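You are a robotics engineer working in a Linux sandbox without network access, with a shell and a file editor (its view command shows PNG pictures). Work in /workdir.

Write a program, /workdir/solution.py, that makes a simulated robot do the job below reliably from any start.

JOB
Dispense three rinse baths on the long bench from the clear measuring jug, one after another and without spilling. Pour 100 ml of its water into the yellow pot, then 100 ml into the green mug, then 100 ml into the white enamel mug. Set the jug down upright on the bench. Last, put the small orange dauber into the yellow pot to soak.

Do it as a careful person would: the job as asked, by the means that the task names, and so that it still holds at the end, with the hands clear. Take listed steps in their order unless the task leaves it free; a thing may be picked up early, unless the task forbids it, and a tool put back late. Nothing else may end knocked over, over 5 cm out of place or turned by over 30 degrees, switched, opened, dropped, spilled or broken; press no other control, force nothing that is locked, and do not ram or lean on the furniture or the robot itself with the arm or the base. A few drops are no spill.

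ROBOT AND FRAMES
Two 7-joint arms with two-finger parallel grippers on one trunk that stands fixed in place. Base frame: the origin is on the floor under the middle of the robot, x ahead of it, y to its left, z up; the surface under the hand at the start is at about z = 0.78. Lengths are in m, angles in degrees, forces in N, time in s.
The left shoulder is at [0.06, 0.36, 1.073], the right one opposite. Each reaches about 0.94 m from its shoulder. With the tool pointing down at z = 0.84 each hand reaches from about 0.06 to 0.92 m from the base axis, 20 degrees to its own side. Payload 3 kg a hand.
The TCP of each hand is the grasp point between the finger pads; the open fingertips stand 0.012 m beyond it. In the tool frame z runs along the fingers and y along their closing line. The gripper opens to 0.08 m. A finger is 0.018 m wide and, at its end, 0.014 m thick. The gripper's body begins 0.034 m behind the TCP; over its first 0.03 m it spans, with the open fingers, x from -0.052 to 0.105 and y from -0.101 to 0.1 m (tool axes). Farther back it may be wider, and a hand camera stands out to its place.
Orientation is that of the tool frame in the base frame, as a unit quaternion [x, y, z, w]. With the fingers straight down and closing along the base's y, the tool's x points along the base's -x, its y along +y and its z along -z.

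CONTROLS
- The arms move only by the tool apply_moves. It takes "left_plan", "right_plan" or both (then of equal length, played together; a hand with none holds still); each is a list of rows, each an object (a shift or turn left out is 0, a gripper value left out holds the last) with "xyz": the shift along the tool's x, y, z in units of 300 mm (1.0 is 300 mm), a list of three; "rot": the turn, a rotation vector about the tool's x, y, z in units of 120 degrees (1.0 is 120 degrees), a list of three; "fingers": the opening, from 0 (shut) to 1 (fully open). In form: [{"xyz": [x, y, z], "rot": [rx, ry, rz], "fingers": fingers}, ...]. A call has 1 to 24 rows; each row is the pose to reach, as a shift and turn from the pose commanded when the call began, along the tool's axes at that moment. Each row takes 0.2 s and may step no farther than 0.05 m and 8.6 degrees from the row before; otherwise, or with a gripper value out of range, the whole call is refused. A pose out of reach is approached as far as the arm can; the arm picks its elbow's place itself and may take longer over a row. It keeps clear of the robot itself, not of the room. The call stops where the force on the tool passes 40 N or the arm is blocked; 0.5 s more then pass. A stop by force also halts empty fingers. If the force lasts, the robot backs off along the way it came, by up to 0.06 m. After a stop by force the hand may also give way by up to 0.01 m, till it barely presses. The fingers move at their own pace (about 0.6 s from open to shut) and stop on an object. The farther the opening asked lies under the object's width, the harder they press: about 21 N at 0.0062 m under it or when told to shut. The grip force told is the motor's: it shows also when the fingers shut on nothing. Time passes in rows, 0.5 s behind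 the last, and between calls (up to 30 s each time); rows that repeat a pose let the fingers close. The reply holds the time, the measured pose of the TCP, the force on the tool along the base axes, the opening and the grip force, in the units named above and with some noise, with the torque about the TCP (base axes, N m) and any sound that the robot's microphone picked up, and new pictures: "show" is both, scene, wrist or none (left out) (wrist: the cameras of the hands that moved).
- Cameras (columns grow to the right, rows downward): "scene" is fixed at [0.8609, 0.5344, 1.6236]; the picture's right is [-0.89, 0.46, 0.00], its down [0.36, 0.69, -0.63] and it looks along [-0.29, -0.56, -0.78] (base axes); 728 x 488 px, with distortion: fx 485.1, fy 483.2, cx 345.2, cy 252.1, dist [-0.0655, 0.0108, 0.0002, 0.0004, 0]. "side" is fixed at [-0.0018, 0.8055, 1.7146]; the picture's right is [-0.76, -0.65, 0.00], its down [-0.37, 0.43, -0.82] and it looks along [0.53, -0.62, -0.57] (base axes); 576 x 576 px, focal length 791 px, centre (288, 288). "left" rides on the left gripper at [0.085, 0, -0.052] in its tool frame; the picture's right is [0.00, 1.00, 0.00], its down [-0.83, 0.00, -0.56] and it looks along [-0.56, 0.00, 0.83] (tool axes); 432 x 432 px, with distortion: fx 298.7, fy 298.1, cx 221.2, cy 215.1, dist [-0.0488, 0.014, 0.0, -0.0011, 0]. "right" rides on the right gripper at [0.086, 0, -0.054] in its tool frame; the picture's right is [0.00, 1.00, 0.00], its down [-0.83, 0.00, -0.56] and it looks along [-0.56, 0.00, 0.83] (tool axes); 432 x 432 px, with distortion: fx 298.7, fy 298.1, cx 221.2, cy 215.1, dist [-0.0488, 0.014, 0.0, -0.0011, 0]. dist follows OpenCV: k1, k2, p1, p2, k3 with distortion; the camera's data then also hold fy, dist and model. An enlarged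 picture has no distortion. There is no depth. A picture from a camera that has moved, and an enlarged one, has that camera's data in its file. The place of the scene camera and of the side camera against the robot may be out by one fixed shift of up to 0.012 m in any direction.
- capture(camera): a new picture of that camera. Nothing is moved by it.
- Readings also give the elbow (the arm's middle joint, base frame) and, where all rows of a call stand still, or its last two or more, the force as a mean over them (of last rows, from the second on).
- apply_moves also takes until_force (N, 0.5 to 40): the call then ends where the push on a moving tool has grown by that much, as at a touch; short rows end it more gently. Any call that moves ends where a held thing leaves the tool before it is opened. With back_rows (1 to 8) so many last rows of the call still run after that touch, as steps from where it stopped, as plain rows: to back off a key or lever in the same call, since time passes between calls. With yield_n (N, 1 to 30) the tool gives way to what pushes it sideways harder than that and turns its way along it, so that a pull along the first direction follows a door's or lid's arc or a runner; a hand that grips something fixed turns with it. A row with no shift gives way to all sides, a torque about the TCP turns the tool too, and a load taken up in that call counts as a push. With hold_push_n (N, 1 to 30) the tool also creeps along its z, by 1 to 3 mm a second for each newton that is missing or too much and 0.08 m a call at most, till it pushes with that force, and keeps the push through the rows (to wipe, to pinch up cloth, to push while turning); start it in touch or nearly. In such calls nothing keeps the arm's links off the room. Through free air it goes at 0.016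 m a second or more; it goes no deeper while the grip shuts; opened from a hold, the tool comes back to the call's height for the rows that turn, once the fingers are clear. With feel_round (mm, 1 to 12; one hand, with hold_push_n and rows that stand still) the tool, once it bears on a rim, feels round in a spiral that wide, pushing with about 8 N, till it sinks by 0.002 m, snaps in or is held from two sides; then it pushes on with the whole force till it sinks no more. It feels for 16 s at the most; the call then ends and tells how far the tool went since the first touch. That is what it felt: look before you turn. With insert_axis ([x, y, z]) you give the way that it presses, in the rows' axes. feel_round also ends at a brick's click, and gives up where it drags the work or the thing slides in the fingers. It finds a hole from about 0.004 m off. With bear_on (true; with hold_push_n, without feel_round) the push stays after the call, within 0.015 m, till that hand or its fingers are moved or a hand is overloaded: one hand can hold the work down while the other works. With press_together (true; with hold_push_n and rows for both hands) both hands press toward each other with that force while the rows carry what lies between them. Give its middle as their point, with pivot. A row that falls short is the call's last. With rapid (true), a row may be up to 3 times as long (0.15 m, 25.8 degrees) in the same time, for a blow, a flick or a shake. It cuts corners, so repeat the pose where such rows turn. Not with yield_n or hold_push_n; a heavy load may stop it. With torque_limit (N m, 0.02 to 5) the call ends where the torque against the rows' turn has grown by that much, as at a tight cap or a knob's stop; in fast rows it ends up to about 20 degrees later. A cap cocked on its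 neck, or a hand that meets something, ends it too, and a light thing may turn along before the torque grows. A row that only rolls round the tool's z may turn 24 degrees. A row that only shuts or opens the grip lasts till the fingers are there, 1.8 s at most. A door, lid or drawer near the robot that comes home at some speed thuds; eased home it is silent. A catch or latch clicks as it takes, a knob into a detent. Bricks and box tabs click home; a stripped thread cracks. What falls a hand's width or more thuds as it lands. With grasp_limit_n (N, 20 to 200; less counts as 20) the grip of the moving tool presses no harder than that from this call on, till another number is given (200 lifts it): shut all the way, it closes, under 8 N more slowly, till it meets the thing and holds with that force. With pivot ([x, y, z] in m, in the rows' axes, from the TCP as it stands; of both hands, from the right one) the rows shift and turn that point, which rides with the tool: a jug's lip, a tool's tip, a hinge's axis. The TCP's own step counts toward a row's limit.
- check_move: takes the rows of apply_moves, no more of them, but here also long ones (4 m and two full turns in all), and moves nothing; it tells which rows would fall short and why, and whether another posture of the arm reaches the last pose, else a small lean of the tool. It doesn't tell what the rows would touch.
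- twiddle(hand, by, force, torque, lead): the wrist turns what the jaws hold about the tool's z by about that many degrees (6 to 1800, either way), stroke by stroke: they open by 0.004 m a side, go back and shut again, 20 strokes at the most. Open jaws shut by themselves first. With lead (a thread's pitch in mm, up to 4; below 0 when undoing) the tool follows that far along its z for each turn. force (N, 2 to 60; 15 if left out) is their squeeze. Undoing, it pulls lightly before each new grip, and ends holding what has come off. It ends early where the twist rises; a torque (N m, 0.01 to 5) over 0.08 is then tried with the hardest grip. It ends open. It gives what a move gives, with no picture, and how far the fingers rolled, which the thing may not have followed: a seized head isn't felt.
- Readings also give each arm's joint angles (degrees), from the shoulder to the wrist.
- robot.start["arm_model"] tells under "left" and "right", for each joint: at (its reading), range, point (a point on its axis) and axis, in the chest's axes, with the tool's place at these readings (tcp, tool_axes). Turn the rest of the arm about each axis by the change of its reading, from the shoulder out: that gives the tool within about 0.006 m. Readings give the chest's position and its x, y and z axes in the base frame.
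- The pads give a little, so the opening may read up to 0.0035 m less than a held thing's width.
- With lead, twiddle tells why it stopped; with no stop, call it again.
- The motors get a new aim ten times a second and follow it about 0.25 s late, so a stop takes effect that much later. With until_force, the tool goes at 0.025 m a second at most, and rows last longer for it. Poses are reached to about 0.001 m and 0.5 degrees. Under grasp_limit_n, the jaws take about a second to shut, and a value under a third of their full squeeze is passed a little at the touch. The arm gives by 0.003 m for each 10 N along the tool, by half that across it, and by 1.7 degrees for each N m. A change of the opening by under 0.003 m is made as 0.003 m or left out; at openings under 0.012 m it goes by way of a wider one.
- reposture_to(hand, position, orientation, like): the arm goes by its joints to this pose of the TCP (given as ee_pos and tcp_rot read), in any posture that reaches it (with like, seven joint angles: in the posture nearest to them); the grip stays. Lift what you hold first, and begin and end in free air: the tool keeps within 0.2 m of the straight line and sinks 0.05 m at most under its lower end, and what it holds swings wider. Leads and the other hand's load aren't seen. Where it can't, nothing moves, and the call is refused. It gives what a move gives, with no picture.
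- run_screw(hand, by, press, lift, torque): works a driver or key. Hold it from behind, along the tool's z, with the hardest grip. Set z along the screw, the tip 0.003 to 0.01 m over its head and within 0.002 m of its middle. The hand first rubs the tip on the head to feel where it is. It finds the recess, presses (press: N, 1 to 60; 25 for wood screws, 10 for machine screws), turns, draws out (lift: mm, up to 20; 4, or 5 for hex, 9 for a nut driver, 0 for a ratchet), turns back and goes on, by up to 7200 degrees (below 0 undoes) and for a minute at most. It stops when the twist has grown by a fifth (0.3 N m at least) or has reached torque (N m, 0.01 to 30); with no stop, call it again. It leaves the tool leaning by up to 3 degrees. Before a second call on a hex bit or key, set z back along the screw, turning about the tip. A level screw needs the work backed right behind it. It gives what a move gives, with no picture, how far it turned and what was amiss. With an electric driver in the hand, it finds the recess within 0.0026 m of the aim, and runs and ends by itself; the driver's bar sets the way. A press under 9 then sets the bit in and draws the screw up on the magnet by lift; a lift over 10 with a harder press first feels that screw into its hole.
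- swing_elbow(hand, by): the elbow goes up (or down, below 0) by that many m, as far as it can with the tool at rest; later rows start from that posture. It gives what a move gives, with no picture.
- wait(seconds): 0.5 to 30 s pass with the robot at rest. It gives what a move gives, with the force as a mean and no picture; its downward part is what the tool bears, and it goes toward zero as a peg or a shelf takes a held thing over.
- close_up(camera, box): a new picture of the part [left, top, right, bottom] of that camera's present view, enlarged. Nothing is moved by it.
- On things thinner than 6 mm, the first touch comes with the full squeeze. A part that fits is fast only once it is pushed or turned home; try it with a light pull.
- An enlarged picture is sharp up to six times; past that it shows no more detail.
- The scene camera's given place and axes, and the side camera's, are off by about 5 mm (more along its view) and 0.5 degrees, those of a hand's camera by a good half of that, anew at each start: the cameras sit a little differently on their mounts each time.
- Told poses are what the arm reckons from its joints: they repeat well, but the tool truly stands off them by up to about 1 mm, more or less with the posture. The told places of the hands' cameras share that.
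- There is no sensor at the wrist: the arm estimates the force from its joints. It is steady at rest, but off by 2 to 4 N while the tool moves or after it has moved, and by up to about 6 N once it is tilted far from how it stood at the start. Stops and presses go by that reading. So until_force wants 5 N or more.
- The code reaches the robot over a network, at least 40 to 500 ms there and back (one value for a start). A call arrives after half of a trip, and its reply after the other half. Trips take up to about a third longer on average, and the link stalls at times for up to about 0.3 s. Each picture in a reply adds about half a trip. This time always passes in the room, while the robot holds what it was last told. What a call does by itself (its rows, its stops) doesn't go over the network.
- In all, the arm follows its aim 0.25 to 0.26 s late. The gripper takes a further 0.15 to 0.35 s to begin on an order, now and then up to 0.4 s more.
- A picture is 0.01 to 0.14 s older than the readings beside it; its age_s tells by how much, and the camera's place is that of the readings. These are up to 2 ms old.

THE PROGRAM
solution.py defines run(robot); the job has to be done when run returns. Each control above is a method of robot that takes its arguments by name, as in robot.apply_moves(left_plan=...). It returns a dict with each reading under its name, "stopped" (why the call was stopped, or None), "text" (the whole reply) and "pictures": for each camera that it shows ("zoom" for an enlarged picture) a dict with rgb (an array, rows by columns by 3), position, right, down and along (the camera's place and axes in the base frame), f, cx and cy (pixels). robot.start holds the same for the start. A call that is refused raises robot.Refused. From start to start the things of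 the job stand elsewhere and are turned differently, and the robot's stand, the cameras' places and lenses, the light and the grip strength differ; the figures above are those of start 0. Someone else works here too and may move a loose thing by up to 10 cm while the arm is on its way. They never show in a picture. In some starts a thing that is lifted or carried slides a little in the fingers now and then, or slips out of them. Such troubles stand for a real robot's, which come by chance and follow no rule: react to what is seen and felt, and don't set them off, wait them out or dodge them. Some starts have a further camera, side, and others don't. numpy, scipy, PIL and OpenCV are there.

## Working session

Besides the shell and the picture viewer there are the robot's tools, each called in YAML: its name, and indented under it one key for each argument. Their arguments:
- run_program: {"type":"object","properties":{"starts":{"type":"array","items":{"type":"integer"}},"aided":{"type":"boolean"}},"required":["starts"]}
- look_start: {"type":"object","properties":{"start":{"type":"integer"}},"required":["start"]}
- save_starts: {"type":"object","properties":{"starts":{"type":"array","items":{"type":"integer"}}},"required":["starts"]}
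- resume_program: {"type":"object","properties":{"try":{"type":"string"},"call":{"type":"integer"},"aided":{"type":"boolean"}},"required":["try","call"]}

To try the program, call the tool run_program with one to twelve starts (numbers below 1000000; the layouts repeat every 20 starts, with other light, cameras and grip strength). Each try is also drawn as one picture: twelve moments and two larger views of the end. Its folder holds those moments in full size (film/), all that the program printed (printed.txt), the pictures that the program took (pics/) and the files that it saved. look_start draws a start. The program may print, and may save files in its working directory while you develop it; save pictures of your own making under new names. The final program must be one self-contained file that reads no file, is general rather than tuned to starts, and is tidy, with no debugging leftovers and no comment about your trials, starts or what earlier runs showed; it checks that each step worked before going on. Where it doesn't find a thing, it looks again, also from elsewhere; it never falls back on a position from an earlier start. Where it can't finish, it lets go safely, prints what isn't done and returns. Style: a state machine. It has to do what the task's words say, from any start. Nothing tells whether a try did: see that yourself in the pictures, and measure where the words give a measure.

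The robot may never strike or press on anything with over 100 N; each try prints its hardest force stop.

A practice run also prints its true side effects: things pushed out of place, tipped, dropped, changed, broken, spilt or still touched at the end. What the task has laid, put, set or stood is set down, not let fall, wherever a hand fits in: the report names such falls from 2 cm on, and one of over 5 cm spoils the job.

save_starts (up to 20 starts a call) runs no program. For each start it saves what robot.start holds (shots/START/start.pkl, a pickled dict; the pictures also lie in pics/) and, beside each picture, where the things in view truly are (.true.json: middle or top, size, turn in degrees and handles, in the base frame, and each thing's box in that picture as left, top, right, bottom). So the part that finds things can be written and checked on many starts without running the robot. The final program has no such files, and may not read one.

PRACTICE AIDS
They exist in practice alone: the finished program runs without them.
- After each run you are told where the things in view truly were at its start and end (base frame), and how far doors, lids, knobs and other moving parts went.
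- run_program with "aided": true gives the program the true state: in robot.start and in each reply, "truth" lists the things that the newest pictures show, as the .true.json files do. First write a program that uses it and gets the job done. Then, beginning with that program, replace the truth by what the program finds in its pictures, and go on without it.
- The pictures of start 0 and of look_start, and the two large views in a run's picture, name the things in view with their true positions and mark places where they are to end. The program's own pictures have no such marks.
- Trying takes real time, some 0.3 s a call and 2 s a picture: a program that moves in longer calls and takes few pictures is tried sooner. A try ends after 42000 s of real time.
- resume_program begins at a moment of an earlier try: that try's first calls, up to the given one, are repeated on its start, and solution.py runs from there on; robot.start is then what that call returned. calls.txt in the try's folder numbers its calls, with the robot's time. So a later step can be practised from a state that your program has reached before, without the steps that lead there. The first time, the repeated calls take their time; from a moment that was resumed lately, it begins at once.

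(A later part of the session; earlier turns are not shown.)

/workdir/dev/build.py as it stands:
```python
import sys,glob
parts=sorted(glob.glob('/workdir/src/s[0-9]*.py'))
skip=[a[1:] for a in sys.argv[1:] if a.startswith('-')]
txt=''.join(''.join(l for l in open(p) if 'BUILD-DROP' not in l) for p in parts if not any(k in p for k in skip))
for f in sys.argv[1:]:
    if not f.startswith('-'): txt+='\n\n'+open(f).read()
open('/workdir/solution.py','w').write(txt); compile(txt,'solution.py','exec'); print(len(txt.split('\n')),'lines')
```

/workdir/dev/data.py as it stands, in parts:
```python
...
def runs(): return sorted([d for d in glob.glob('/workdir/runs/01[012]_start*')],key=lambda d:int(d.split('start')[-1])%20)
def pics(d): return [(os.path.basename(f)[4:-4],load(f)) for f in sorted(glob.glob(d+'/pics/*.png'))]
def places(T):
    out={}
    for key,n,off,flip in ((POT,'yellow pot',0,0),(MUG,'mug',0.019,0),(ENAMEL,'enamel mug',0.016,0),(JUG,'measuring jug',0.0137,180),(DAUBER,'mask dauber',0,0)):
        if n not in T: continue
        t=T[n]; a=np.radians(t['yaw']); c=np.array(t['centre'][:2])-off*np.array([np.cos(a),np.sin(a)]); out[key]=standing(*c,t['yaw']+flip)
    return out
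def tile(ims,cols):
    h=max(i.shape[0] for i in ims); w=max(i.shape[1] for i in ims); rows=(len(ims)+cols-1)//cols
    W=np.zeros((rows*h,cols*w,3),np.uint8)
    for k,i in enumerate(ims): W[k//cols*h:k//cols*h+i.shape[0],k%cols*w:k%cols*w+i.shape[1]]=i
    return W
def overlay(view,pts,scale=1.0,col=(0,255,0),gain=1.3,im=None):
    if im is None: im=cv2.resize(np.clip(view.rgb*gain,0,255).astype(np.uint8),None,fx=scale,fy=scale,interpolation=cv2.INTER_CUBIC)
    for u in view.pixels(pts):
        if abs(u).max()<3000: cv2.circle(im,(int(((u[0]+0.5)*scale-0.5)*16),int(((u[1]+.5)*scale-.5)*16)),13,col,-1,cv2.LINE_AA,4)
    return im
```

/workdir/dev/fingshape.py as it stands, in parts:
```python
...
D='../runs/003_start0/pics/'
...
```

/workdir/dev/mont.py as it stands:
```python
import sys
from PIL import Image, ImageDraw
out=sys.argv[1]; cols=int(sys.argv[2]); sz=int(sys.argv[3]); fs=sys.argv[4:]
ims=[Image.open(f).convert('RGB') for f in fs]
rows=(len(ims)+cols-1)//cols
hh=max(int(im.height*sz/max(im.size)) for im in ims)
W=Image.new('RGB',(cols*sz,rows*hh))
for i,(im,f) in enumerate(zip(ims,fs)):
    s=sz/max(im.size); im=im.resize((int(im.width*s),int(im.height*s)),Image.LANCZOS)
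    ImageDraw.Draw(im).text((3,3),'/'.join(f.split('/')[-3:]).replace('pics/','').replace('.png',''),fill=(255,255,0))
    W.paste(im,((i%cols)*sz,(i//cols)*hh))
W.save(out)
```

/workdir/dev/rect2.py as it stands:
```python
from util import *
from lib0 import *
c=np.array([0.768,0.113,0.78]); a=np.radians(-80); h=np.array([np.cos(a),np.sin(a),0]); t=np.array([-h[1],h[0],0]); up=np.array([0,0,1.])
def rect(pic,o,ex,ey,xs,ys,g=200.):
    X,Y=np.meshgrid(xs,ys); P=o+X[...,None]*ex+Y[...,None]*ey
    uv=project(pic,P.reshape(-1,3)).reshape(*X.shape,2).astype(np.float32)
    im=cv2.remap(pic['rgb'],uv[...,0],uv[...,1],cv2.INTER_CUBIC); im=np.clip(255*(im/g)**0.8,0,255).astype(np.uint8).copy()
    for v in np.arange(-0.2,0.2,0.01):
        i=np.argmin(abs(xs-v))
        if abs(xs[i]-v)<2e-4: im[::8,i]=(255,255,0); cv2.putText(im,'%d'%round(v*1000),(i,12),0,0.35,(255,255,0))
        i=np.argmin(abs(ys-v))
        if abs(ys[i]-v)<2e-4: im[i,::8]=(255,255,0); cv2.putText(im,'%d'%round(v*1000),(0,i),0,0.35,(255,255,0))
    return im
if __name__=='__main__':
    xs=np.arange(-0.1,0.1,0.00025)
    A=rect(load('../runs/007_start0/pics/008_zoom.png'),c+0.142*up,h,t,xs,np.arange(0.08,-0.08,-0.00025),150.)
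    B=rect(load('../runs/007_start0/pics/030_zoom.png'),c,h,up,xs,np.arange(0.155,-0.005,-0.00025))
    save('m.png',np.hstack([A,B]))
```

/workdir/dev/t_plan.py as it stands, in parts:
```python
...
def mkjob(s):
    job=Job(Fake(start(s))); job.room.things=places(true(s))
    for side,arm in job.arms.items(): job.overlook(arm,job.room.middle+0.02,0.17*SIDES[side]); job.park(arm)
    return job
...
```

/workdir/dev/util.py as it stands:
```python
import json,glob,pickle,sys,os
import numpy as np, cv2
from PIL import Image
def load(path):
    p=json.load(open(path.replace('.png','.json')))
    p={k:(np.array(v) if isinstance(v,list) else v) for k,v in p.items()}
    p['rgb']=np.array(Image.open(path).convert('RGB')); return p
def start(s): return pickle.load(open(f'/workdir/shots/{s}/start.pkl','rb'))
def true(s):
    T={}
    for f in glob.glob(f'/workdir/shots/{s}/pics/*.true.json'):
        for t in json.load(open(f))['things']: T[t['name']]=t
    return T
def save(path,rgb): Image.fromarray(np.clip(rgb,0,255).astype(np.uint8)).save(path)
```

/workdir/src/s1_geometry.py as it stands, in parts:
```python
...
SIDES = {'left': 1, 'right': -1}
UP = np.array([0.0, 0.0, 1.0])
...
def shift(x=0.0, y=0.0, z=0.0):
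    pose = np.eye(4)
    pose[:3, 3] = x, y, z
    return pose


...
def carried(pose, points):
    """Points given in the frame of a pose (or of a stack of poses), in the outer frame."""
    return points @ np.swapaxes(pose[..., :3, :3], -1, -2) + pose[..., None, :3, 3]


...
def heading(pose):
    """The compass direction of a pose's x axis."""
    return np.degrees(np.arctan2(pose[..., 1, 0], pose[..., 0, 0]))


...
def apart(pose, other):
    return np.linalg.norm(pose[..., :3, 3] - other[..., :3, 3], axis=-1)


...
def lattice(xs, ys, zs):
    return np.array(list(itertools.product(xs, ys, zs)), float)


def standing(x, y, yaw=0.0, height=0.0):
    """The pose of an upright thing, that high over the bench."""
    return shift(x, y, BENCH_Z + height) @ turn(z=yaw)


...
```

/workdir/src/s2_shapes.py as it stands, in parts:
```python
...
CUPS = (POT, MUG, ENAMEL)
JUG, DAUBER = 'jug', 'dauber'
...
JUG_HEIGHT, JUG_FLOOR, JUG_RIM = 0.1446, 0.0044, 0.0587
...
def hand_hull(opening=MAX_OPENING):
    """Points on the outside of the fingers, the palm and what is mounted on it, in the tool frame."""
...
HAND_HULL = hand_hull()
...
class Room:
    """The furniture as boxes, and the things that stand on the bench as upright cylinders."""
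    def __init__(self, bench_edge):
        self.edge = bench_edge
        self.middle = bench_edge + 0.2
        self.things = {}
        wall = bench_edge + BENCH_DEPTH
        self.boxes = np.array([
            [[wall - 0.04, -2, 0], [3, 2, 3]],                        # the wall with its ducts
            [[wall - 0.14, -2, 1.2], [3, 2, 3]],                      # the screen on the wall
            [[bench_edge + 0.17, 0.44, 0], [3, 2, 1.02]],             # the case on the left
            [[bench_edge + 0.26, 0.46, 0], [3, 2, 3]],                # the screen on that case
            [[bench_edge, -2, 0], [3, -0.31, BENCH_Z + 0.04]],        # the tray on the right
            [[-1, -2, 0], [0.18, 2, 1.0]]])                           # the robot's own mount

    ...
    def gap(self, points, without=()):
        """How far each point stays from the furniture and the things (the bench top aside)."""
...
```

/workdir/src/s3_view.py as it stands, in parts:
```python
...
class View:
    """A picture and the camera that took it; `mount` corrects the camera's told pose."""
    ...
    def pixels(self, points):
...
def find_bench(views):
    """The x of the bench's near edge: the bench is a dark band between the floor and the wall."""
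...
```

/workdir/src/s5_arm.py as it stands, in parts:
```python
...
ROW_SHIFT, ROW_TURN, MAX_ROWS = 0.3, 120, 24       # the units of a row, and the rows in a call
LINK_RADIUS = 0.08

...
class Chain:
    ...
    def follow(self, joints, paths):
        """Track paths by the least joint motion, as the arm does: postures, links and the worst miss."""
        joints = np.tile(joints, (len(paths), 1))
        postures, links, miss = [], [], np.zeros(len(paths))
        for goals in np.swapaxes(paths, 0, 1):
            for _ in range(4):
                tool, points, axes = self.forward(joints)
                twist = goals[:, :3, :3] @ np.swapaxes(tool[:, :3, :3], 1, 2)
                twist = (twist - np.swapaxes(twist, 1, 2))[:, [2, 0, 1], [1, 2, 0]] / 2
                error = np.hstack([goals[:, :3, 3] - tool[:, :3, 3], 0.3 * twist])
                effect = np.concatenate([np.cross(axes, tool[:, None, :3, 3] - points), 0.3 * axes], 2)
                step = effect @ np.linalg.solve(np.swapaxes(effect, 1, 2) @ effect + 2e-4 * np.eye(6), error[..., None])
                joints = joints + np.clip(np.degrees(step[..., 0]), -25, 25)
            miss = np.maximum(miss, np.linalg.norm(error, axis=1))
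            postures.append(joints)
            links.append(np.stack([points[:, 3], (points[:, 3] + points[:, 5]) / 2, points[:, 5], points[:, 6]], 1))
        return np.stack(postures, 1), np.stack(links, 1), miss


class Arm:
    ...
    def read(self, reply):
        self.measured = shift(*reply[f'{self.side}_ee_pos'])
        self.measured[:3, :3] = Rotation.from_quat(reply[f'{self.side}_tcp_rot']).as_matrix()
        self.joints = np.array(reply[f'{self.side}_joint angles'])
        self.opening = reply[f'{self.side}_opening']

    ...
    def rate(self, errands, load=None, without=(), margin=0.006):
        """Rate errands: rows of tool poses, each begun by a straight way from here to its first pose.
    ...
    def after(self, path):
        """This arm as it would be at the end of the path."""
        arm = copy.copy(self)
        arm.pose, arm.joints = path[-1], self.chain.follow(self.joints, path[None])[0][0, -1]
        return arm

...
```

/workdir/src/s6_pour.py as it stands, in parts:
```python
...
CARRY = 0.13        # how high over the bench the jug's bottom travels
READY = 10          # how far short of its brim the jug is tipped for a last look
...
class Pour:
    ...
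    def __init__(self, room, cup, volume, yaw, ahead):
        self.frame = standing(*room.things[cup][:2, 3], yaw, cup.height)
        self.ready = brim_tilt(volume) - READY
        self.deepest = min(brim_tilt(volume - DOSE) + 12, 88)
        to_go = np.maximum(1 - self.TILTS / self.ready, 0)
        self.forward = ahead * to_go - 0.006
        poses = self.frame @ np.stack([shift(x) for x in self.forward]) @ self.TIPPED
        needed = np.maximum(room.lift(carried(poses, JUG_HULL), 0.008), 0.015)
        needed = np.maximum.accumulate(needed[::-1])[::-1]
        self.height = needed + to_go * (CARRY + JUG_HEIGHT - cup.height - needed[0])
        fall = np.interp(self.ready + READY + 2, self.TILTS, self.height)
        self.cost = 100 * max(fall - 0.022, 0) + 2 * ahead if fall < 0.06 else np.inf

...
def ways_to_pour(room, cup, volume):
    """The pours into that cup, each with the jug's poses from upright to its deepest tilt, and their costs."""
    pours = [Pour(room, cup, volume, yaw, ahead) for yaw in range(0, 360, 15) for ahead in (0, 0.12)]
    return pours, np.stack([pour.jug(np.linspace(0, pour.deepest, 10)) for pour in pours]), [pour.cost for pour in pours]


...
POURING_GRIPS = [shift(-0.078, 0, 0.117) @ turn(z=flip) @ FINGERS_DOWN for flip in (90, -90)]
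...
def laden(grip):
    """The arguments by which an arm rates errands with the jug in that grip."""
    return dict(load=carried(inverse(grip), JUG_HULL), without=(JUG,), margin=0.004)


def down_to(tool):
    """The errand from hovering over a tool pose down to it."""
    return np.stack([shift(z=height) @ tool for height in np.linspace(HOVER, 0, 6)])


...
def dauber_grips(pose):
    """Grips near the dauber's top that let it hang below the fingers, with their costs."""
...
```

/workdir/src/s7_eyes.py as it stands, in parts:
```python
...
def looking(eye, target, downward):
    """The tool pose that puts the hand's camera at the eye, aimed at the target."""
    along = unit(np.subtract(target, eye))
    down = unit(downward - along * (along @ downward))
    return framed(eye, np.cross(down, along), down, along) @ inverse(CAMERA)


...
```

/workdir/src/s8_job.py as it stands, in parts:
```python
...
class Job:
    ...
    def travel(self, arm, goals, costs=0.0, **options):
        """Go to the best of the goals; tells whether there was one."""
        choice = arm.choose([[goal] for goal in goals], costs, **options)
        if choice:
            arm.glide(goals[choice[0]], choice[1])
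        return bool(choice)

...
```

```bash
cd /workdir/dev; python3 - <<'E'
p='/workdir/src/s5_arm.py'; s=open(p).read()
s=s.replace("""            links.append(np.stack([points[:, 3], (points[:, 3] + points[:, 5]) / 2, points[:, 5], points[:, 6]], 1))""","""            wrist = tool[:, :3, 3] - 0.21 * tool[:, :3, 2]
            links.append(np.stack([points[:, 3], (points[:, 3] + points[:, 5]) / 2, points[:, 5], wrist], 1))""")
s=s.replace("LINK_RADIUS = 0.08","LINK_RADIUS = 0.075")
open(p,'w').write(s)
E
time python3 t_plan.py
```

```text
0 edge 0.45 jug [0.77 0.13] 100 pour [inf inf inf inf] rim [0.4 inf] dauber [2.  2.1] t 0.2
1 edge 0.36 jug [0.72 0.08] 179 pour [inf inf inf inf] rim [0.4 0.5] dauber [2.  2.5] t 0.1
2 edge 0.46 jug [ 0.82 -0.09] 167 pour [inf inf inf inf] rim [inf 0.4] dauber [0.4 0.4] t 0.1
3 edge 0.41 jug [0.71 0.23] -165 pour [7.2 inf inf inf] rim [0.4 inf] dauber [1.2 1.5] t 0.4
4 edge 0.45 jug [ 0.78 -0.02] 170 pour [inf inf inf inf] rim [0.9 0.5] dauber [2.4 2. ] t 0.1
5 edge 0.26 jug [0.59 0.05] 81 pour [7.4 7.3 7.2 7.9] rim [0.4 0.5] dauber [0.7 0.7] t 1.5
6 edge 0.46 jug [0.76 0.09] -29 pour [inf inf inf inf] rim [0.4 1.2] dauber [0.5 0.6] t 0.3
7 edge 0.46 jug [ 0.79 -0.02] 43 pour [inf inf 6.6 6.8] rim [0.6 0.6] dauber [2.1 1.6] t 0.7
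8 edge 0.46 jug [0.81 0.25] -112 pour [inf inf inf inf] rim [0.4 inf] dauber [0.5 0.5] t 0.1
9 edge 0.46 jug [0.8 0.1] -147 pour [inf inf inf inf] rim [0.4 inf] dauber [inf 1.8] t 0.1
10 edge 0.45 jug [0.76 0.12] 106 pour [inf inf inf inf] rim [0.3 inf] dauber [inf inf] t 0.1
11 edge 0.46 jug [ 0.83 -0.07] -112 pour [inf inf inf inf] rim [inf 0.6] dauber [1.6 0.5] t 0.1
12 edge 0.52 jug [0.84 0.19] -131 pour [inf inf inf inf] rim [0.4 inf] dauber [2.3 1.7] t 0.1
13 edge 0.45 jug [0.81 0.1 ] -76 pour [inf inf inf inf] rim [0.4 inf] dauber [1.  1.1] t 0.3
14 edge 0.46 jug [0.79 0.21] 43 pour [inf 6.4 inf inf] rim [0.4 inf] dauber [3.4 0.4] t 0.4
15 edge 0.46 jug [0.84 0.1 ] 1 pour [inf 5.9 inf inf] rim [ 1. inf] dauber [3.6 1.4] t 0.4
16 edge 0.46 jug [0.83 0.16] -125 pour [inf inf inf inf] rim [0.4 inf] dauber [0.7 0.7] t 0.1
17 edge 0.41 jug [0.75 0.18] 109 pour [inf inf inf inf] rim [0.3 inf] dauber [0.6 0.7] t 0.3
18 edge 0.40 jug [0.72 0.12] 114 pour [6.  6.1 inf inf] rim [0.4 0.6] dauber [inf inf] t 0.7
19 edge 0.46 jug [0.8  0.11] -20 pour [inf inf inf inf] rim [0.4 inf] dauber [1.5 0.5] t 0.2
real	0m17.158s
user	0m16.176s
sys	0m0.787s
```

```bash
cd /workdir/dev; cat > t_box.py <<'E'
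from data import *
from s4_find import *
ims=[]
for d in [runs()[i] for i in (0,1,2,3,5,8,12,18)]:
    s=int(d.split('start')[-1]); P=pics(d); st=start(s); room=Room(find_bench([View(st['pictures'][k]) for k in SIDES]))
    V=[View(p) for n,p in P[4:] if n in SIDES]
    for v in V[2:4]:
        w=room.edge+0.6
        pts=np.vstack([lattice([w],np.arange(-0.6,0.6,0.1),[0.78,1.0,1.2,1.3])])
        ims.append(overlay(v,pts,0.9,(255,0,0),1.0))
save('m.png',tile(ims,4))
E
python3 t_box.py; python3 -c "
from util import *
print({n:(t['centre'],t['size']) for s in (0,20,1,21,8) for n,t in true(s).items()}.keys())"
```

```text
Traceback (most recent call last):
  File "<string>", line 3, in <module>
    print({n:(t['centre'],t['size']) for s in (0,20,1,21,8) for n,t in true(s).items()}.keys())
              ~^^^^^^^^^^
KeyError: 'centre'
```

View /workdir/dev/m.png

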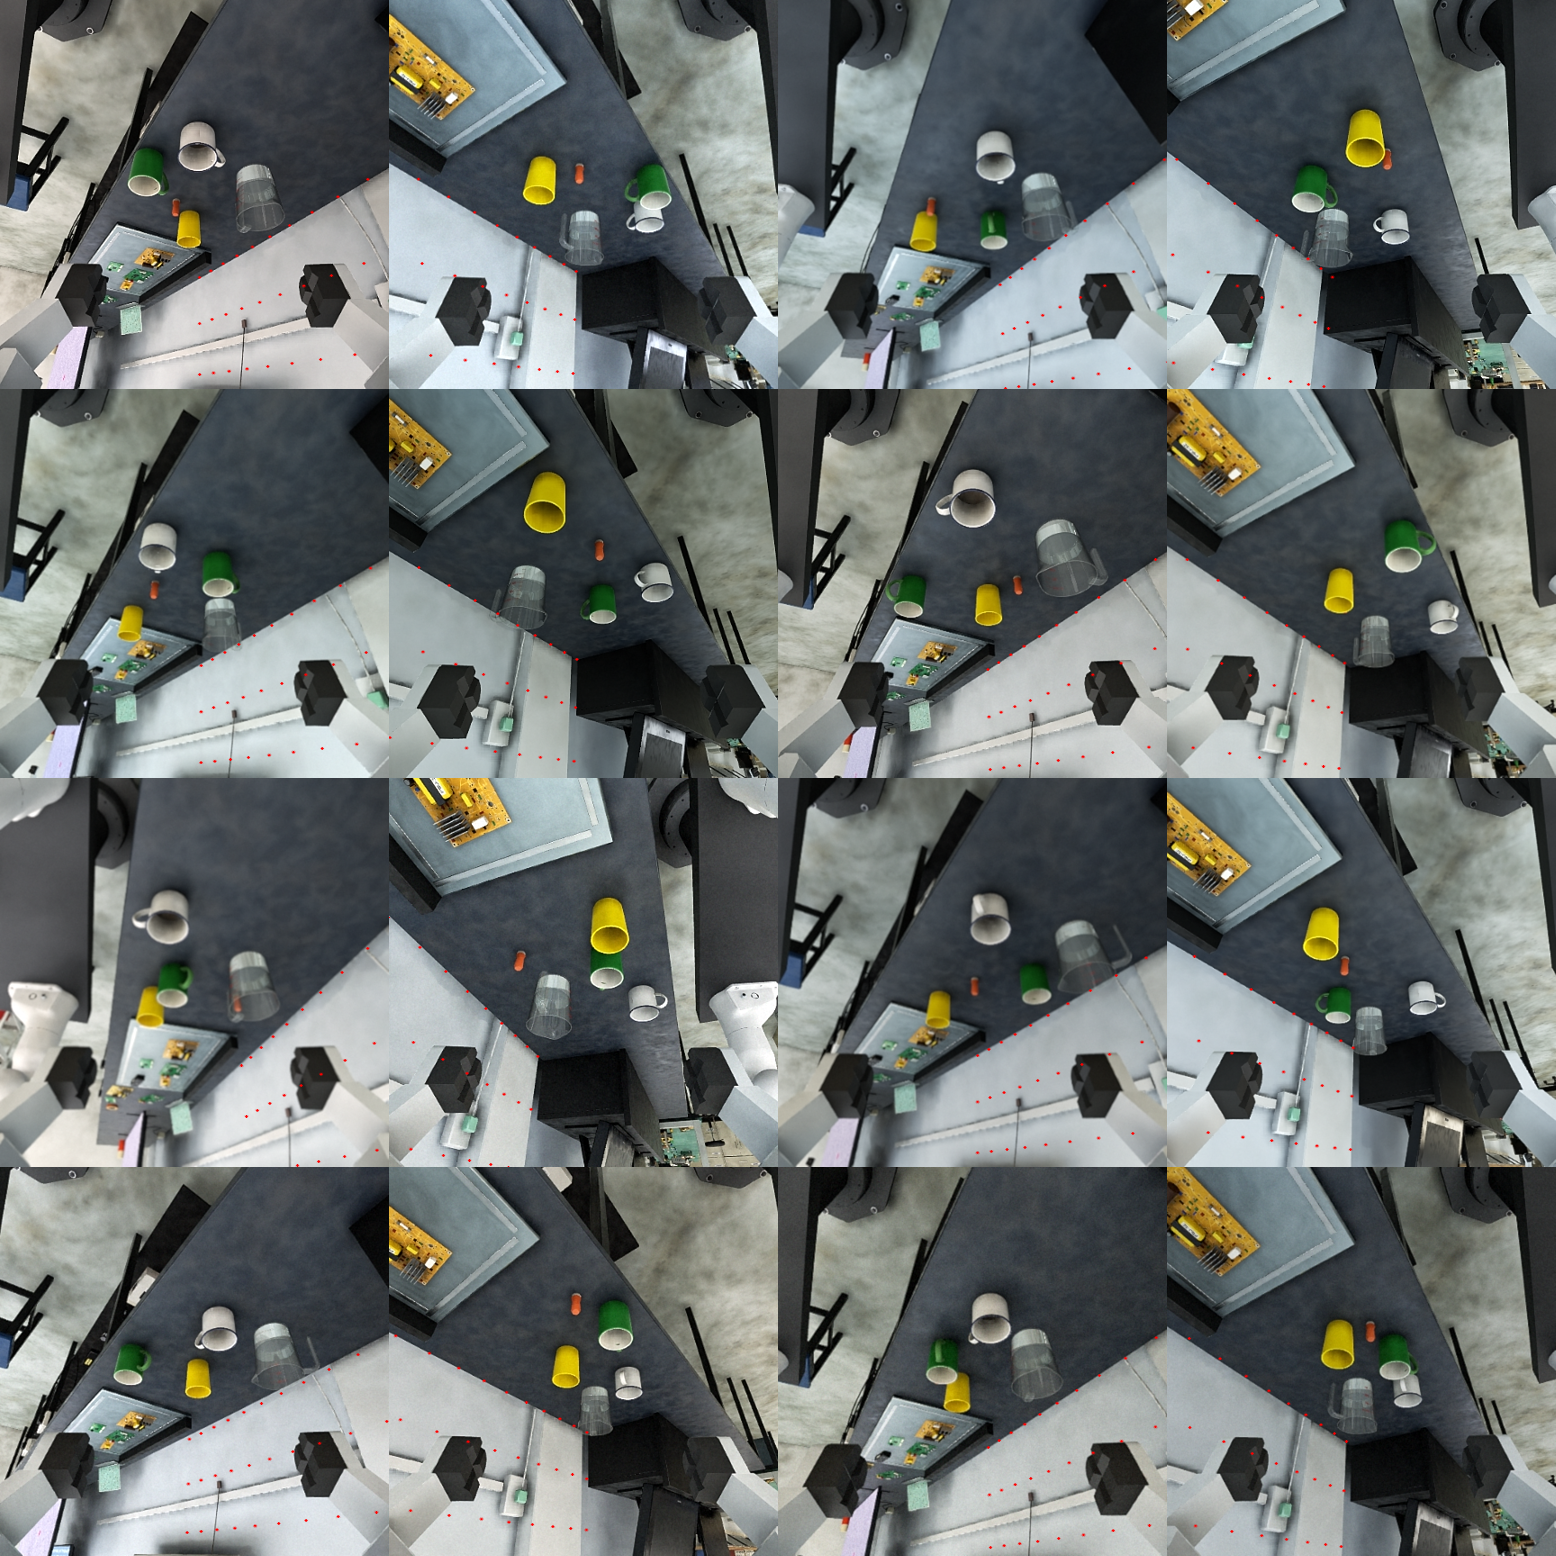

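```bash
cd /workdir; cat > dev/e8.py <<'E'
def run(robot):
    job=Job(robot); w=job.room.edge+0.6
    for z in (1.45,):
        for s,g in SIDES.items():
            a=job.arms[s]; eye=np.array([w-0.5,0.35*g,1.3])
            print(job.travel(a,[looking(eye,[w,0.0,z],d) for d in (UP,-UP,np.array([0,1.,0]),np.array([0,-1.,0]))],margin=-1))
        robot.wait(seconds=0.5)
        for s in SIDES: robot.capture(camera=s)
E
python3 dev/build.py dev/e8.py
```

```text
1384 lines
```

run_program:
  starts: [0]
  aided: true

```text
start 0: the program ran to its end; ended at 10 s after 7 calls; force stops 0; side effects: none; picture: runs/014_start0/film.png
truly, at the start (base frame, m): measuring jug middle [0.768, 0.113, 0.852], turned -80.0 degrees; yellow pot middle [0.719, -0.147, 0.83], turned 74.0 degrees; mug middle [0.507, 0.027, 0.827], turned -19.0 degrees; enamel mug middle [0.572, 0.166, 0.82], turned 1.0 degrees; long bench top top [0.66, 0.05, 0.78], turned -180.0 degrees; mask dauber middle [0.639, -0.093, 0.807], turned -153.0 degrees
truly, at the end (base frame, m): measuring jug middle [0.768, 0.113, 0.852], turned -80.0 degrees; yellow pot middle [0.719, -0.147, 0.83], turned 74.0 degrees; mug middle [0.507, 0.027, 0.827], turned -19.0 degrees; enamel mug middle [0.572, 0.166, 0.82], turned 1.0 degrees; long bench top top [0.66, 0.05, 0.78], turned -180.0 degrees; mask dauber middle [0.639, -0.093, 0.807], turned -153.0 degrees
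True
True
```

```bash
cd /workdir/dev; wc -l ../src/*.py; cat > t_box.py <<'E'
from data import *
from s4_find import *
P=pics('../runs/014_start0'); V=[View(p) for n,p in P[4:]]; ims=[]
for v in V:
    pts=lattice([1.05],np.arange(-0.6,0.61,0.1),[1.1,1.2,1.3,1.4,1.5]); im=overlay(v,pts,1.7,(255,0,0),1.0); im=overlay(v,lattice([1.05],[0],[1.3]),1.7,(0,255,0),im=im); ims.append(im)
save('m.png',tile(ims,2))
E
python3 t_box.py
```

```text
  104 ../src/s1_geometry.py
  161 ../src/s2_shapes.py
  153 ../src/s3_view.py
  231 ../src/s4_find.py
  191 ../src/s5_arm.py
  124 ../src/s6_pour.py
   73 ../src/s7_eyes.py
  345 ../src/s8_job.py
 1382 total
```

View /workdir/dev/m.png

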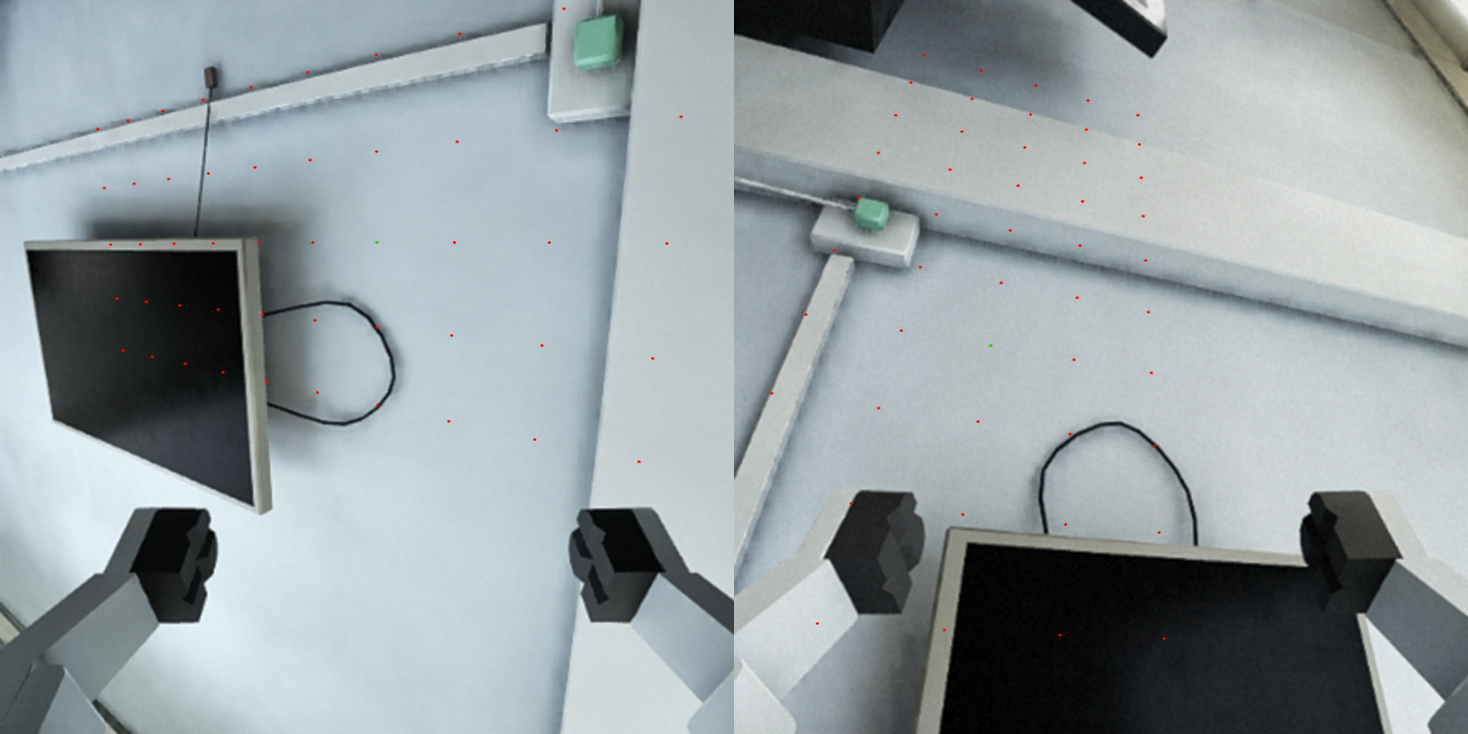

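```bash
cd /workdir/dev; cat > t_tri.py <<'E'
from data import *
from s4_find import *
from scipy.optimize import least_squares
P=pics('../runs/014_start0'); V=[View(p) for n,p in P[4:]]
def tri(a,b):
    a=np.array(a)/1.7; b=(np.array(b)-[734,0])/1.7
    r=least_squares(lambda p:np.r_[V[0].pixels(p)-a,V[1].pixels(p)-b],[1,0,1.3]); return np.round(r.x,3),round(r.cost,1)
print('screen',tri((243,238),(948,528)),'plug',tri((594,45),(873,216)),'box',tri((552,120),(908,266)))
def onx(v,u,x):
    r=least_squares(lambda p:v.pixels(np.r_[x,p])-np.array(u)/1.7,[0,1.3]); return np.round(r.x,3)
for x in (1.05,1.02,1.0,0.97,0.95): print(x,onx(V[0],(622,242),x),onx(V[1],(1010-734,203),x),onx(V[1],(1010-734,232),x),onx(V[1],(1030-734,113),x))
E
python3 t_tri.py
```

```text
screen (array([ 1.039, -0.218,  1.291]), np.float64(1.3)) plug (array([1.096, 0.217, 1.117]), np.float64(4.6)) box (array([1.132, 0.17 , 1.172]), np.float64(1.5))
1.05 [0.265 1.3  ] [0.255 1.294] [0.195 1.301] [0.502 1.3  ]
1.02 [0.27 1.3 ] [0.219 1.295] [0.162 1.301] [0.451 1.3  ]
1.0 [0.273 1.3  ] [0.195 1.295] [0.14  1.301] [0.417 1.3  ]
0.97 [0.279 1.3  ] [0.158 1.295] [0.108 1.301] [0.365 1.3  ]
0.95 [0.282 1.3  ] [0.134 1.295] [0.086 1.301] [0.331 1.3  ]
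```

```bash
cd /workdir/dev; python3 - <<'E'
p='/workdir/src/s2_shapes.py'; s=open(p).read()
s=s.replace("""            [[wall - 0.04, -2, 0], [3, 2, 3]],                        # the wall with its ducts
            [[wall - 0.14, -2, 1.2], [3, 2, 3]],                      # the screen on the wall
""","""            [[wall - 0.03, -2, 0], [3, 2, 3]],                        # the wall and what hangs on it
""")
open(p,'w').write(s)
E
cat > t_dbg.py <<'E'
from t_plan import *
np.set_printoptions(suppress=True,linewidth=160,precision=3)
job=mkjob(int(sys.argv[1])); a=job.arms[sys.argv[2]]; g=POURING_GRIPS[int(sys.argv[3])]; cup=CUPS[int(sys.argv[4])]
J=job.room.things[JUG]; e=down_to(J@g); c,lw,p=a.rate(e[None],without=(JUG,)); print(c,job.room.things[cup][:2,3])
a=a.after(np.concatenate([p[0],e[::-1]])); print(a.joints)
pours,jugs,costs=ways_to_pour(job.room,cup,450); E=jugs@g
r,lw,paths=a.rate(E,**laden(g))
po,li,miss=a.chain.follow(a.joints,paths); sl=np.minimum(po-a.chain.limits[:,0],a.chain.limits[:,1]-po).min(1)
for i in range(0,48,2): print(i//2*15,'cost %.1f %.1f'%(costs[i],r[i]),'miss %.3f'%miss[i],sl[i].round(),'gap %.3f'%job.room.gap(carried(paths[i,1:],np.vstack([HAND_HULL,laden(g)['load']])),(JUG,)).min(),'%.3f'%job.room.gap(li[i,1:]).min())
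E
python3 t_dbg.py 0 left 1 0; python3 t_plan.py
```

```text
[1.958] [ 0.719 -0.147]
[ 15.895  58.672  22.261  32.711 -18.874  90.57   37.704]
0 cost 0.0 inf miss 0.275 [136.  30. 113.   1. 136.  70.  87.] gap 0.008 0.095
15 cost 0.0 inf miss 0.329 [132.  24. 103.  -6. 136.  64.  86.] gap 0.008 0.054
30 cost 0.0 inf miss 0.207 [127.  30. 109.   0. 136.  85.  84.] gap 0.008 0.115
45 cost 0.0 inf miss 0.083 [114.   6. 105. -20. 142.  72.  83.] gap 0.008 0.140
60 cost 0.0 inf miss 0.172 [121.  26. 108.  -9. 145.  83.  83.] gap 0.008 0.099
75 cost 0.0 inf miss 0.283 [116.  16. 116. -13. 145.  83.  82.] gap 0.008 0.114
90 cost 0.0 inf miss 0.306 [120.   9. 118. -27. 146.  80.  73.] gap 0.008 0.083
105 cost 0.0 inf miss 0.349 [124.   6. 124. -32. 147.  64.  59.] gap 0.008 0.088
120 cost 0.0 inf miss 0.351 [125.  29. 120.   9. 147.  36.  47.] gap 0.008 0.103
135 cost 0.0 inf miss 0.363 [125.   4. 144. -28. 147.  54.  36.] gap 0.008 0.110
150 cost 0.0 inf miss 0.345 [118.  24. 144.   4. 147.  28.   6.] gap 0.008 0.135
165 cost 0.0 inf miss 0.342 [121.   5. 134. -31. 147.  62. -18.] gap 0.008 0.137
180 cost 0.0 inf miss 0.343 [103.  15. 114.  -9. 143.  51. -46.] gap 0.008 0.123
195 cost 0.0 inf miss 0.314 [101.  12. 112. -21. 142.  69. -54.] gap 0.008 0.119
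210 cost 0.0 inf miss 0.278 [112.  14. 117. -14. 144.  79. -55.] gap 0.008 0.127
225 cost 0.0 inf miss 0.247 [106.  22. 113.   4. 147.  88. -62.] gap 0.008 0.137
240 cost 0.0 inf miss 0.194 [ 97.  28. 108.   1. 147.  86. -68.] gap 0.008 0.129
255 cost 0.0 inf miss 0.230 [ 97.   6. 119. -14. 146.  52. -82.] gap 0.008 0.134
270 cost 0.0 inf miss 0.301 [119.  27. 122.  -6. 147.  68. -94.] gap 0.008 0.141
285 cost 0.0 inf miss 0.279 [113.  18. 112. -16. 117.  42.  41.] gap 0.008 0.141
300 cost 0.0 inf miss 0.270 [106.  31. 111.  -0. 122.  61.  89.] gap 0.008 0.061
315 cost 0.0 inf miss 0.294 [126.  28. 112.  -7. 130.  44.  92.] gap 0.008 0.162
330 cost 0.0 inf miss 0.303 [123.  19. 114. -22. 136.  40.  91.] gap 0.008 0.148
345 cost 0.0 inf miss 0.371 [133.  27. 116.  -6. 136.  54.  89.] gap 0.008 0.158
0 edge 0.45 jug [0.77 0.13] 100 pour [inf inf inf inf] rim [0.4 inf] dauber [2.  2.1] t 0.3
1 edge 0.36 jug [0.72 0.08] 179 pour [inf inf inf inf] rim [0.4 0.5] dauber [2.  2.5] t 0.1
2 edge 0.46 jug [ 0.82 -0.09] 167 pour [inf inf inf inf] rim [inf 0.4] dauber [0.4 0.4] t 0.1
3 edge 0.41 jug [0.71 0.23] -165 pour [6.5 inf inf inf] rim [0.4 inf] dauber [1.2 1.5] t 0.4
4 edge 0.45 jug [ 0.78 -0.02] 170 pour [inf inf inf inf] rim [0.9 0.5] dauber [2.4 2. ] t 0.1
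5 edge 0.26 jug [0.59 0.05] 81 pour [7.4 7.3 7.2 7.9] rim [0.4 0.5] dauber [0.5 0.5] t 1.5
6 edge 0.46 jug [0.76 0.09] -29 pour [inf inf inf inf] rim [0.4 1.2] dauber [0.5 0.6] t 0.2
7 edge 0.46 jug [ 0.79 -0.02] 43 pour [inf inf 6.6 6.8] rim [0.6 0.6] dauber [2.1 1.6] t 0.7
8 edge 0.46 jug [0.81 0.25] -112 pour [inf inf inf inf] rim [0.4 inf] dauber [0.5 0.5] t 0.1
9 edge 0.46 jug [0.8 0.1] -147 pour [inf inf inf inf] rim [0.4 inf] dauber [inf 1.8] t 0.1
10 edge 0.45 jug [0.76 0.12] 106 pour [inf inf inf inf] rim [0.3 inf] dauber [inf inf] t 0.1
11 edge 0.46 jug [ 0.83 -0.07] -112 pour [inf inf inf inf] rim [inf 0.6] dauber [1.6 0.5] t 0.1
12 edge 0.52 jug [0.84 0.19] -131 pour [inf inf inf inf] rim [0.4 inf] dauber [2.3 1.7] t 0.1
13 edge 0.45 jug [0.81 0.1 ] -76 pour [inf inf inf inf] rim [0.4 inf] dauber [1.  1.1] t 0.2
14 edge 0.46 jug [0.79 0.21] 43 pour [inf 6.4 inf inf] rim [0.4 inf] dauber [3.4 0.4] t 0.4
15 edge 0.46 jug [0.84 0.1 ] 1 pour [inf 5.8 inf inf] rim [ 1. inf] dauber [3.6 1.4] t 0.4
16 edge 0.46 jug [0.83 0.16] -125 pour [inf inf inf inf] rim [0.4 inf] dauber [0.7 0.7] t 0.1
17 edge 0.41 jug [0.75 0.18] 109 pour [inf inf inf inf] rim [0.3 inf] dauber [0.6 0.7] t 0.3
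18 edge 0.40 jug [0.72 0.12] 114 pour [ 6.  6. inf inf] rim [0.4 0.6] dauber [inf inf] t 0.8
19 edge 0.46 jug [0.8  0.11] -20 pour [inf inf inf inf] rim [0.4 inf] dauber [1.5 0.5] t 0.3
```

```bash
cd /workdir/dev; sed -i 's/for ahead in (0, 0.12)\]/for ahead in (0, 0.1, 0.2)]/' ../src/s6_pour.py; cat > t_dbg.py <<'E'
from t_plan import *
np.set_printoptions(suppress=True,linewidth=160,precision=1)
for s in range(20):
    job=mkjob(s); J=standing(min(job.room.middle-0.03,0.6),0,0); row=[]
    for side,a0 in job.arms.items():
        best=[]
        for g in POURING_GRIPS:
            top=shift(z=CARRY)@J@g; c,lw,p=a0.rate(top[None,None],without=(JUG,)); a=a0.after(p[0]); r=[]
            for k,cup in enumerate(CUPS):
                pours,jugs,costs=ways_to_pour(job.room,cup,450-100*k); r.append((a.rate(jugs@g,**laden(g))[0]+costs).min())
            best.append(r)
        row.append(' '.join('%4.1f/%4.1f@%.2f'%(best[0][k],best[1][k],np.hypot(*(job.room.things[c][:2,3]-a0.shoulder[:2]))) for k,c in enumerate(CUPS)))
    print('%2d'%s,' | '.join(row))
E
python3 t_dbg.py
```

```text
 0  inf/ inf@0.83  2.4/ 1.8@0.54  2.1/ 2.0@0.53 |  1.7/ 2.0@0.69  1.7/ 1.9@0.58  1.9/ 2.2@0.72
 1  2.0/ 1.7@0.70  2.5/ 2.3@0.77  2.1/ 1.8@0.52 |  2.0/ 2.4@0.45  1.9/ 2.0@0.67  1.8/ 2.3@0.71
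 2  inf/ inf@0.83  2.0/ 1.7@0.67  2.1/ 1.8@0.52 |  1.8/ 2.7@0.53  1.9/ 2.2@0.76  1.7/ 2.1@0.63
 3  2.1/ 1.8@0.74  2.0/ 1.7@0.62  2.5/ 2.2@0.43 |  1.7/ 2.1@0.70  1.9/ 2.1@0.48  1.9/ 2.6@0.74
 4  inf/ inf@0.80  2.0/ 1.8@0.54  2.1/ 1.8@0.66 |  1.7/ 2.0@0.64  1.7/ 2.0@0.58  inf/ inf@0.85
 5  1.9/ 1.9@0.61  1.9/ 1.8@0.53  2.6/ 2.8@0.35 |  2.6/ 2.7@0.37  1.9/ 2.1@0.47  2.0/ 2.1@0.61
 6  3.6/ 4.3@0.79  1.9/ 1.7@0.60  2.1/ 1.9@0.50 |  1.8/ 2.2@0.59  1.7/ 2.1@0.53  1.8/ 2.1@0.71
 7  2.1/ 1.8@0.74  2.0/ 1.7@0.61  2.1/ 1.8@0.53 |  1.7/ 2.2@0.54  1.7/ 2.0@0.62  2.4/ 2.7@0.78
 8  inf/ inf@0.82  inf/ inf@0.81  2.1/ 1.8@0.54 |  1.7/ 2.0@0.62  inf/ inf@0.88  2.3/ 2.4@0.77
 9  inf/ inf@0.91  1.9/ 1.7@0.64  2.0/ 1.9@0.52 |  1.7/ 2.9@0.71  1.8/ 2.0@0.55  2.2/ 2.6@0.77
10  inf/ inf@0.80  2.0/ 1.7@0.63  2.1/ 2.0@0.46 |  1.6/ 1.9@0.64  1.7/ 2.0@0.65  1.8/ 2.8@0.69
11  inf/ inf@0.81  2.1/ 1.7@0.55  2.2/ 2.0@0.51 |  1.8/ 3.0@0.55  1.7/ 3.3@0.63  2.3/ 3.9@0.77
12  inf/ inf@0.82  2.7/ 1.7@0.69  2.1/ 1.7@0.65 |  2.1/ 2.4@0.78  1.7/ 2.0@0.57  2.9/ 3.5@0.81
13  inf/ inf@0.96  2.0/ 1.7@0.59  2.1/ 2.0@0.48 |  2.2/ 3.5@0.78  1.7/ 2.0@0.58  1.8/ 2.4@0.70
14  3.6/ 2.2@0.77  2.0/ 2.0@0.72  2.1/ 1.8@0.54 |  1.7/ 2.0@0.60  1.7/ 2.2@0.69  1.8/ 2.2@0.72
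15  2.0/ 1.8@0.74  1.9/ 1.7@0.64  2.2/ 2.0@0.46 |  1.9/ 2.7@0.49  1.7/ 2.1@0.61  1.8/ 2.4@0.71
16  2.0/ 1.7@0.71  inf/ inf@0.83  2.1/ 1.8@0.57 |  1.7/ 2.0@0.60  inf/ inf@0.81  1.9/ 3.1@0.75
17  3.5/ 4.0@0.79  2.0/ 1.7@0.71  2.2/ 1.9@0.51 |  2.0/ 2.5@0.46  1.7/ 2.0@0.67  1.8/ 2.0@0.69
18  2.2/ 1.8@0.75  2.1/ 1.7@0.60  2.2/ 1.9@0.54 |  1.8/ 1.9@0.62  1.7/ 1.9@0.59  1.9/ 2.3@0.74
19  inf/ inf@0.83  2.2/ 1.8@0.53  2.3/ 1.9@0.52 |  1.7/ 2.3@0.62  1.7/ 2.0@0.61  2.4/ 2.6@0.78
```

```bash
cd /workdir/dev; python3 - <<'E'
p='/workdir/src/s6_pour.py'; s=open(p).read()
s=s.replace("""        to_go = np.maximum(1 - self.TILTS / self.ready, 0)
        self.forward = ahead * to_go - 0.006
""","""        self.forward = ahead * np.maximum(1 - self.TILTS / (self.ready + READY - 2), 0) - 0.006
""")
s=s.replace("""        self.height = needed + to_go * (CARRY + JUG_HEIGHT - cup.height - needed[0])
""","""        self.height = needed + np.maximum(1 - self.TILTS / self.ready, 0) * (CARRY + JUG_HEIGHT - cup.height - needed[0])
""")
open(p,'w').write(s)
E
python3 t_dbg.py | grep -E "^( 0| 2| 4| 8|12|16|19) "
```

```text
 0  inf/ inf@0.83  2.4/ 1.8@0.54  2.1/ 2.0@0.53 |  1.7/ 2.0@0.69  1.7/ 1.9@0.58  1.9/ 2.2@0.72
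 2  inf/ inf@0.83  2.0/ 1.7@0.67  2.1/ 1.8@0.52 |  1.8/ 2.5@0.53  1.9/ 2.2@0.76  1.7/ 2.1@0.63
 4  3.8/ 2.9@0.80  2.0/ 1.8@0.54  2.1/ 1.8@0.66 |  1.7/ 2.0@0.64  1.7/ 2.0@0.58  inf/ inf@0.85
 8  inf/ inf@0.82  3.1/ 3.7@0.81  2.1/ 1.8@0.54 |  1.7/ 2.0@0.62  inf/ inf@0.88  2.4/ 2.4@0.77
12  inf/ inf@0.82  2.7/ 1.7@0.69  2.1/ 1.7@0.65 |  2.1/ 2.4@0.78  1.7/ 2.0@0.57  2.8/ 3.4@0.81
16  2.0/ 1.7@0.71  inf/ inf@0.83  2.1/ 1.8@0.57 |  1.7/ 2.0@0.60  2.7/ 4.4@0.81  1.9/ 3.1@0.75
19  inf/ inf@0.83  2.2/ 1.8@0.53  2.2/ 1.9@0.52 |  1.7/ 2.2@0.62  1.7/ 2.0@0.61  2.4/ 2.6@0.78
```

```bash
cd /workdir/dev; cat > t_dbg.py <<'E'
from t_plan import *
np.set_printoptions(suppress=True,linewidth=200,precision=3)
for s in range(20):
    job=mkjob(s); R=job.room; D=R.things[DAUBER]; gs,cs=dauber_grips(D)
    E=np.stack([down_to(D@g) for g in gs]); gap=R.gap(carried(E,hand_hull(0.054)),(DAUBER,JUG)).min((1,2)).reshape(24,-1); gap80=R.gap(carried(E,HAND_HULL),(DAUBER,JUG)).min((1,2))
    print(s,D[:2,3],[round(float(apart(D,R.things[c])),3) for c in CUPS],gap.max(0),round(gap80.max(),3))
E
python3 t_dbg.py; cat fingshape.py | head -30
```

```text
0 [ 0.639 -0.093] [0.097, 0.196, 0.272] [0.007 0.01  0.015 0.024 0.024] 0.024
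1 [ 0.472 -0.102] [0.098, 0.206, 0.272] [0.008 0.01  0.017 0.024 0.033] 0.033
2 [ 0.577 -0.098] [0.192, 0.208, 0.197] [0.063 0.054 0.059 0.066 0.047] 0.066
3 [0.723 0.054] [0.103, 0.304, 0.316] [0.013 0.01  0.023 0.024 0.038] 0.038
4 [ 0.57  -0.172] [0.096, 0.223, 0.391] [0.006 0.01  0.016 0.024 0.031] 0.031
5 [ 0.623 -0.094] [0.26, 0.221, 0.38] [0.112 0.107 0.099 0.104 0.091] 0.112
6 [ 0.633 -0.039] [0.157, 0.136, 0.239] [0.035 0.029 0.048 0.047 0.061] 0.061
7 [ 0.622 -0.078] [0.117, 0.107, 0.304] [0.009 0.015 0.008 0.01  0.01 ] 0.015
8 [ 0.703 -0.053] [0.156, 0.18, 0.284] [0.054 0.048 0.039 0.052 0.037] 0.054
9 [ 0.836 -0.105] [0.142, 0.309, 0.427] [0.051 0.041 0.063 0.044 0.072] 0.072
10 [ 0.632 -0.073] [0.097, 0.098, 0.293] [-0.001 -0.    -0.003 -0.007 -0.008] -0.0
11 [ 0.695 -0.128] [0.152, 0.254, 0.385] [0.059 0.047 0.072 0.054 0.087] 0.087
12 [ 0.614 -0.201] [0.218, 0.102, 0.362] [0.008 0.015 0.02  0.029 0.029] 0.029
13 [ 0.619 -0.05 ] [0.264, 0.108, 0.255] [0.015 0.015 0.025 0.029 0.041] 0.041
14 [ 0.767 -0.153] [0.142, 0.163, 0.376] [0.046 0.031 0.049 0.043 0.047] 0.049
15 [ 0.819 -0.093] [0.316, 0.256, 0.436] [0.118 0.12  0.112 0.125 0.103] 0.125
16 [0.682 0.043] [0.171, 0.131, 0.153] [0.028 0.026 0.027 0.026 0.024] 0.028
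17 [ 0.597 -0.185] [0.134, 0.161, 0.336] [0.038 0.029 0.034 0.035 0.019] 0.038
18 [ 0.552 -0.103] [0.08, 0.093, 0.275] [-0.004 -0.003 -0.003  0.003  0.003] -0.003
19 [ 0.764 -0.055] [0.18, 0.287, 0.345] [0.087 0.067 0.099 0.08  0.115] 0.115
from fit0 import *
from rect2 import rect
xj=np.load('jugfit.npy'); M=xj[24:30]+[0,0,-0.0046,0,0,0]
D='../runs/003_start0/pics/'
o=np.array([0.5494,0.1004,1.0997])
A=rect(shifted(load(D+'006_zoom.png'),M),o+[0,-0.009,0],np.array([1.,0,0]),UP,np.arange(-0.04,0.04,0.000125),np.arange(0.06,-0.02,-0.000125))
B=rect(shifted(load(D+'008_zoom.png'),M),o,np.array([1.,0,0]),UP,np.arange(-0.11,0.11,0.00025),np.arange(0.14,-0.02,-0.00025))
save('m2.png',tile([A,B],2))
```

```bash
cd /workdir/dev; python3 mont.py m.png 3 500 ../runs/003_start0/pics/00{6,8}_zoom.png $(ls ../runs/003_start0/pics/*zoom.png | tail -2) $(ls ../runs/012_start30/pics/*_right.png | sed -n 2p) $(ls ../runs/012_start38/pics/*_right.png | sed -n 2p); ls ../runs/003_start0/pics/*.png; python3 -c "
from data import *
for s in (10,18): print({str(k):(np.round(v[:2,3],3).tolist(),round(heading(v))) for k,v in places(true(s)).items()})"
```

```text
../runs/003_start0/pics/000_left.png
../runs/003_start0/pics/000_right.png
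../runs/003_start0/pics/000_scene.png
../runs/003_start0/pics/000_side.png
../runs/003_start0/pics/002_right.png
../runs/003_start0/pics/004_zoom.png
../runs/003_start0/pics/006_zoom.png
../runs/003_start0/pics/008_zoom.png
../runs/003_start0/pics/011_zoom.png
../runs/003_start0/pics/012_left.png
../runs/003_start0/pics/015_right.png
../runs/003_start0/pics/016_left.png
../runs/003_start0/pics/020_zoom.png
../runs/003_start0/pics/021_left.png
../runs/003_start0/pics/022_left.png
../runs/003_start0/pics/023_left.png
../runs/003_start0/pics/024_left.png
../runs/003_start0/pics/025_zoom.png
../runs/003_start0/pics/028_zoom.png
{'yellow pot': ([0.67, -0.162], -45), 'green mug': ([0.586, 0.014], -6), 'enamel mug': ([0.486, 0.181], -8), 'jug': ([0.76, 0.12], 106), 'dauber': ([0.632, -0.073], 47)}
{'yellow pot': ([0.629, -0.126], -75), 'green mug': ([0.532, -0.012], 122), 'enamel mug': ([0.568, 0.172], -100), 'jug': ([0.72, 0.121], 114), 'dauber': ([0.552, -0.103], 70)}
```

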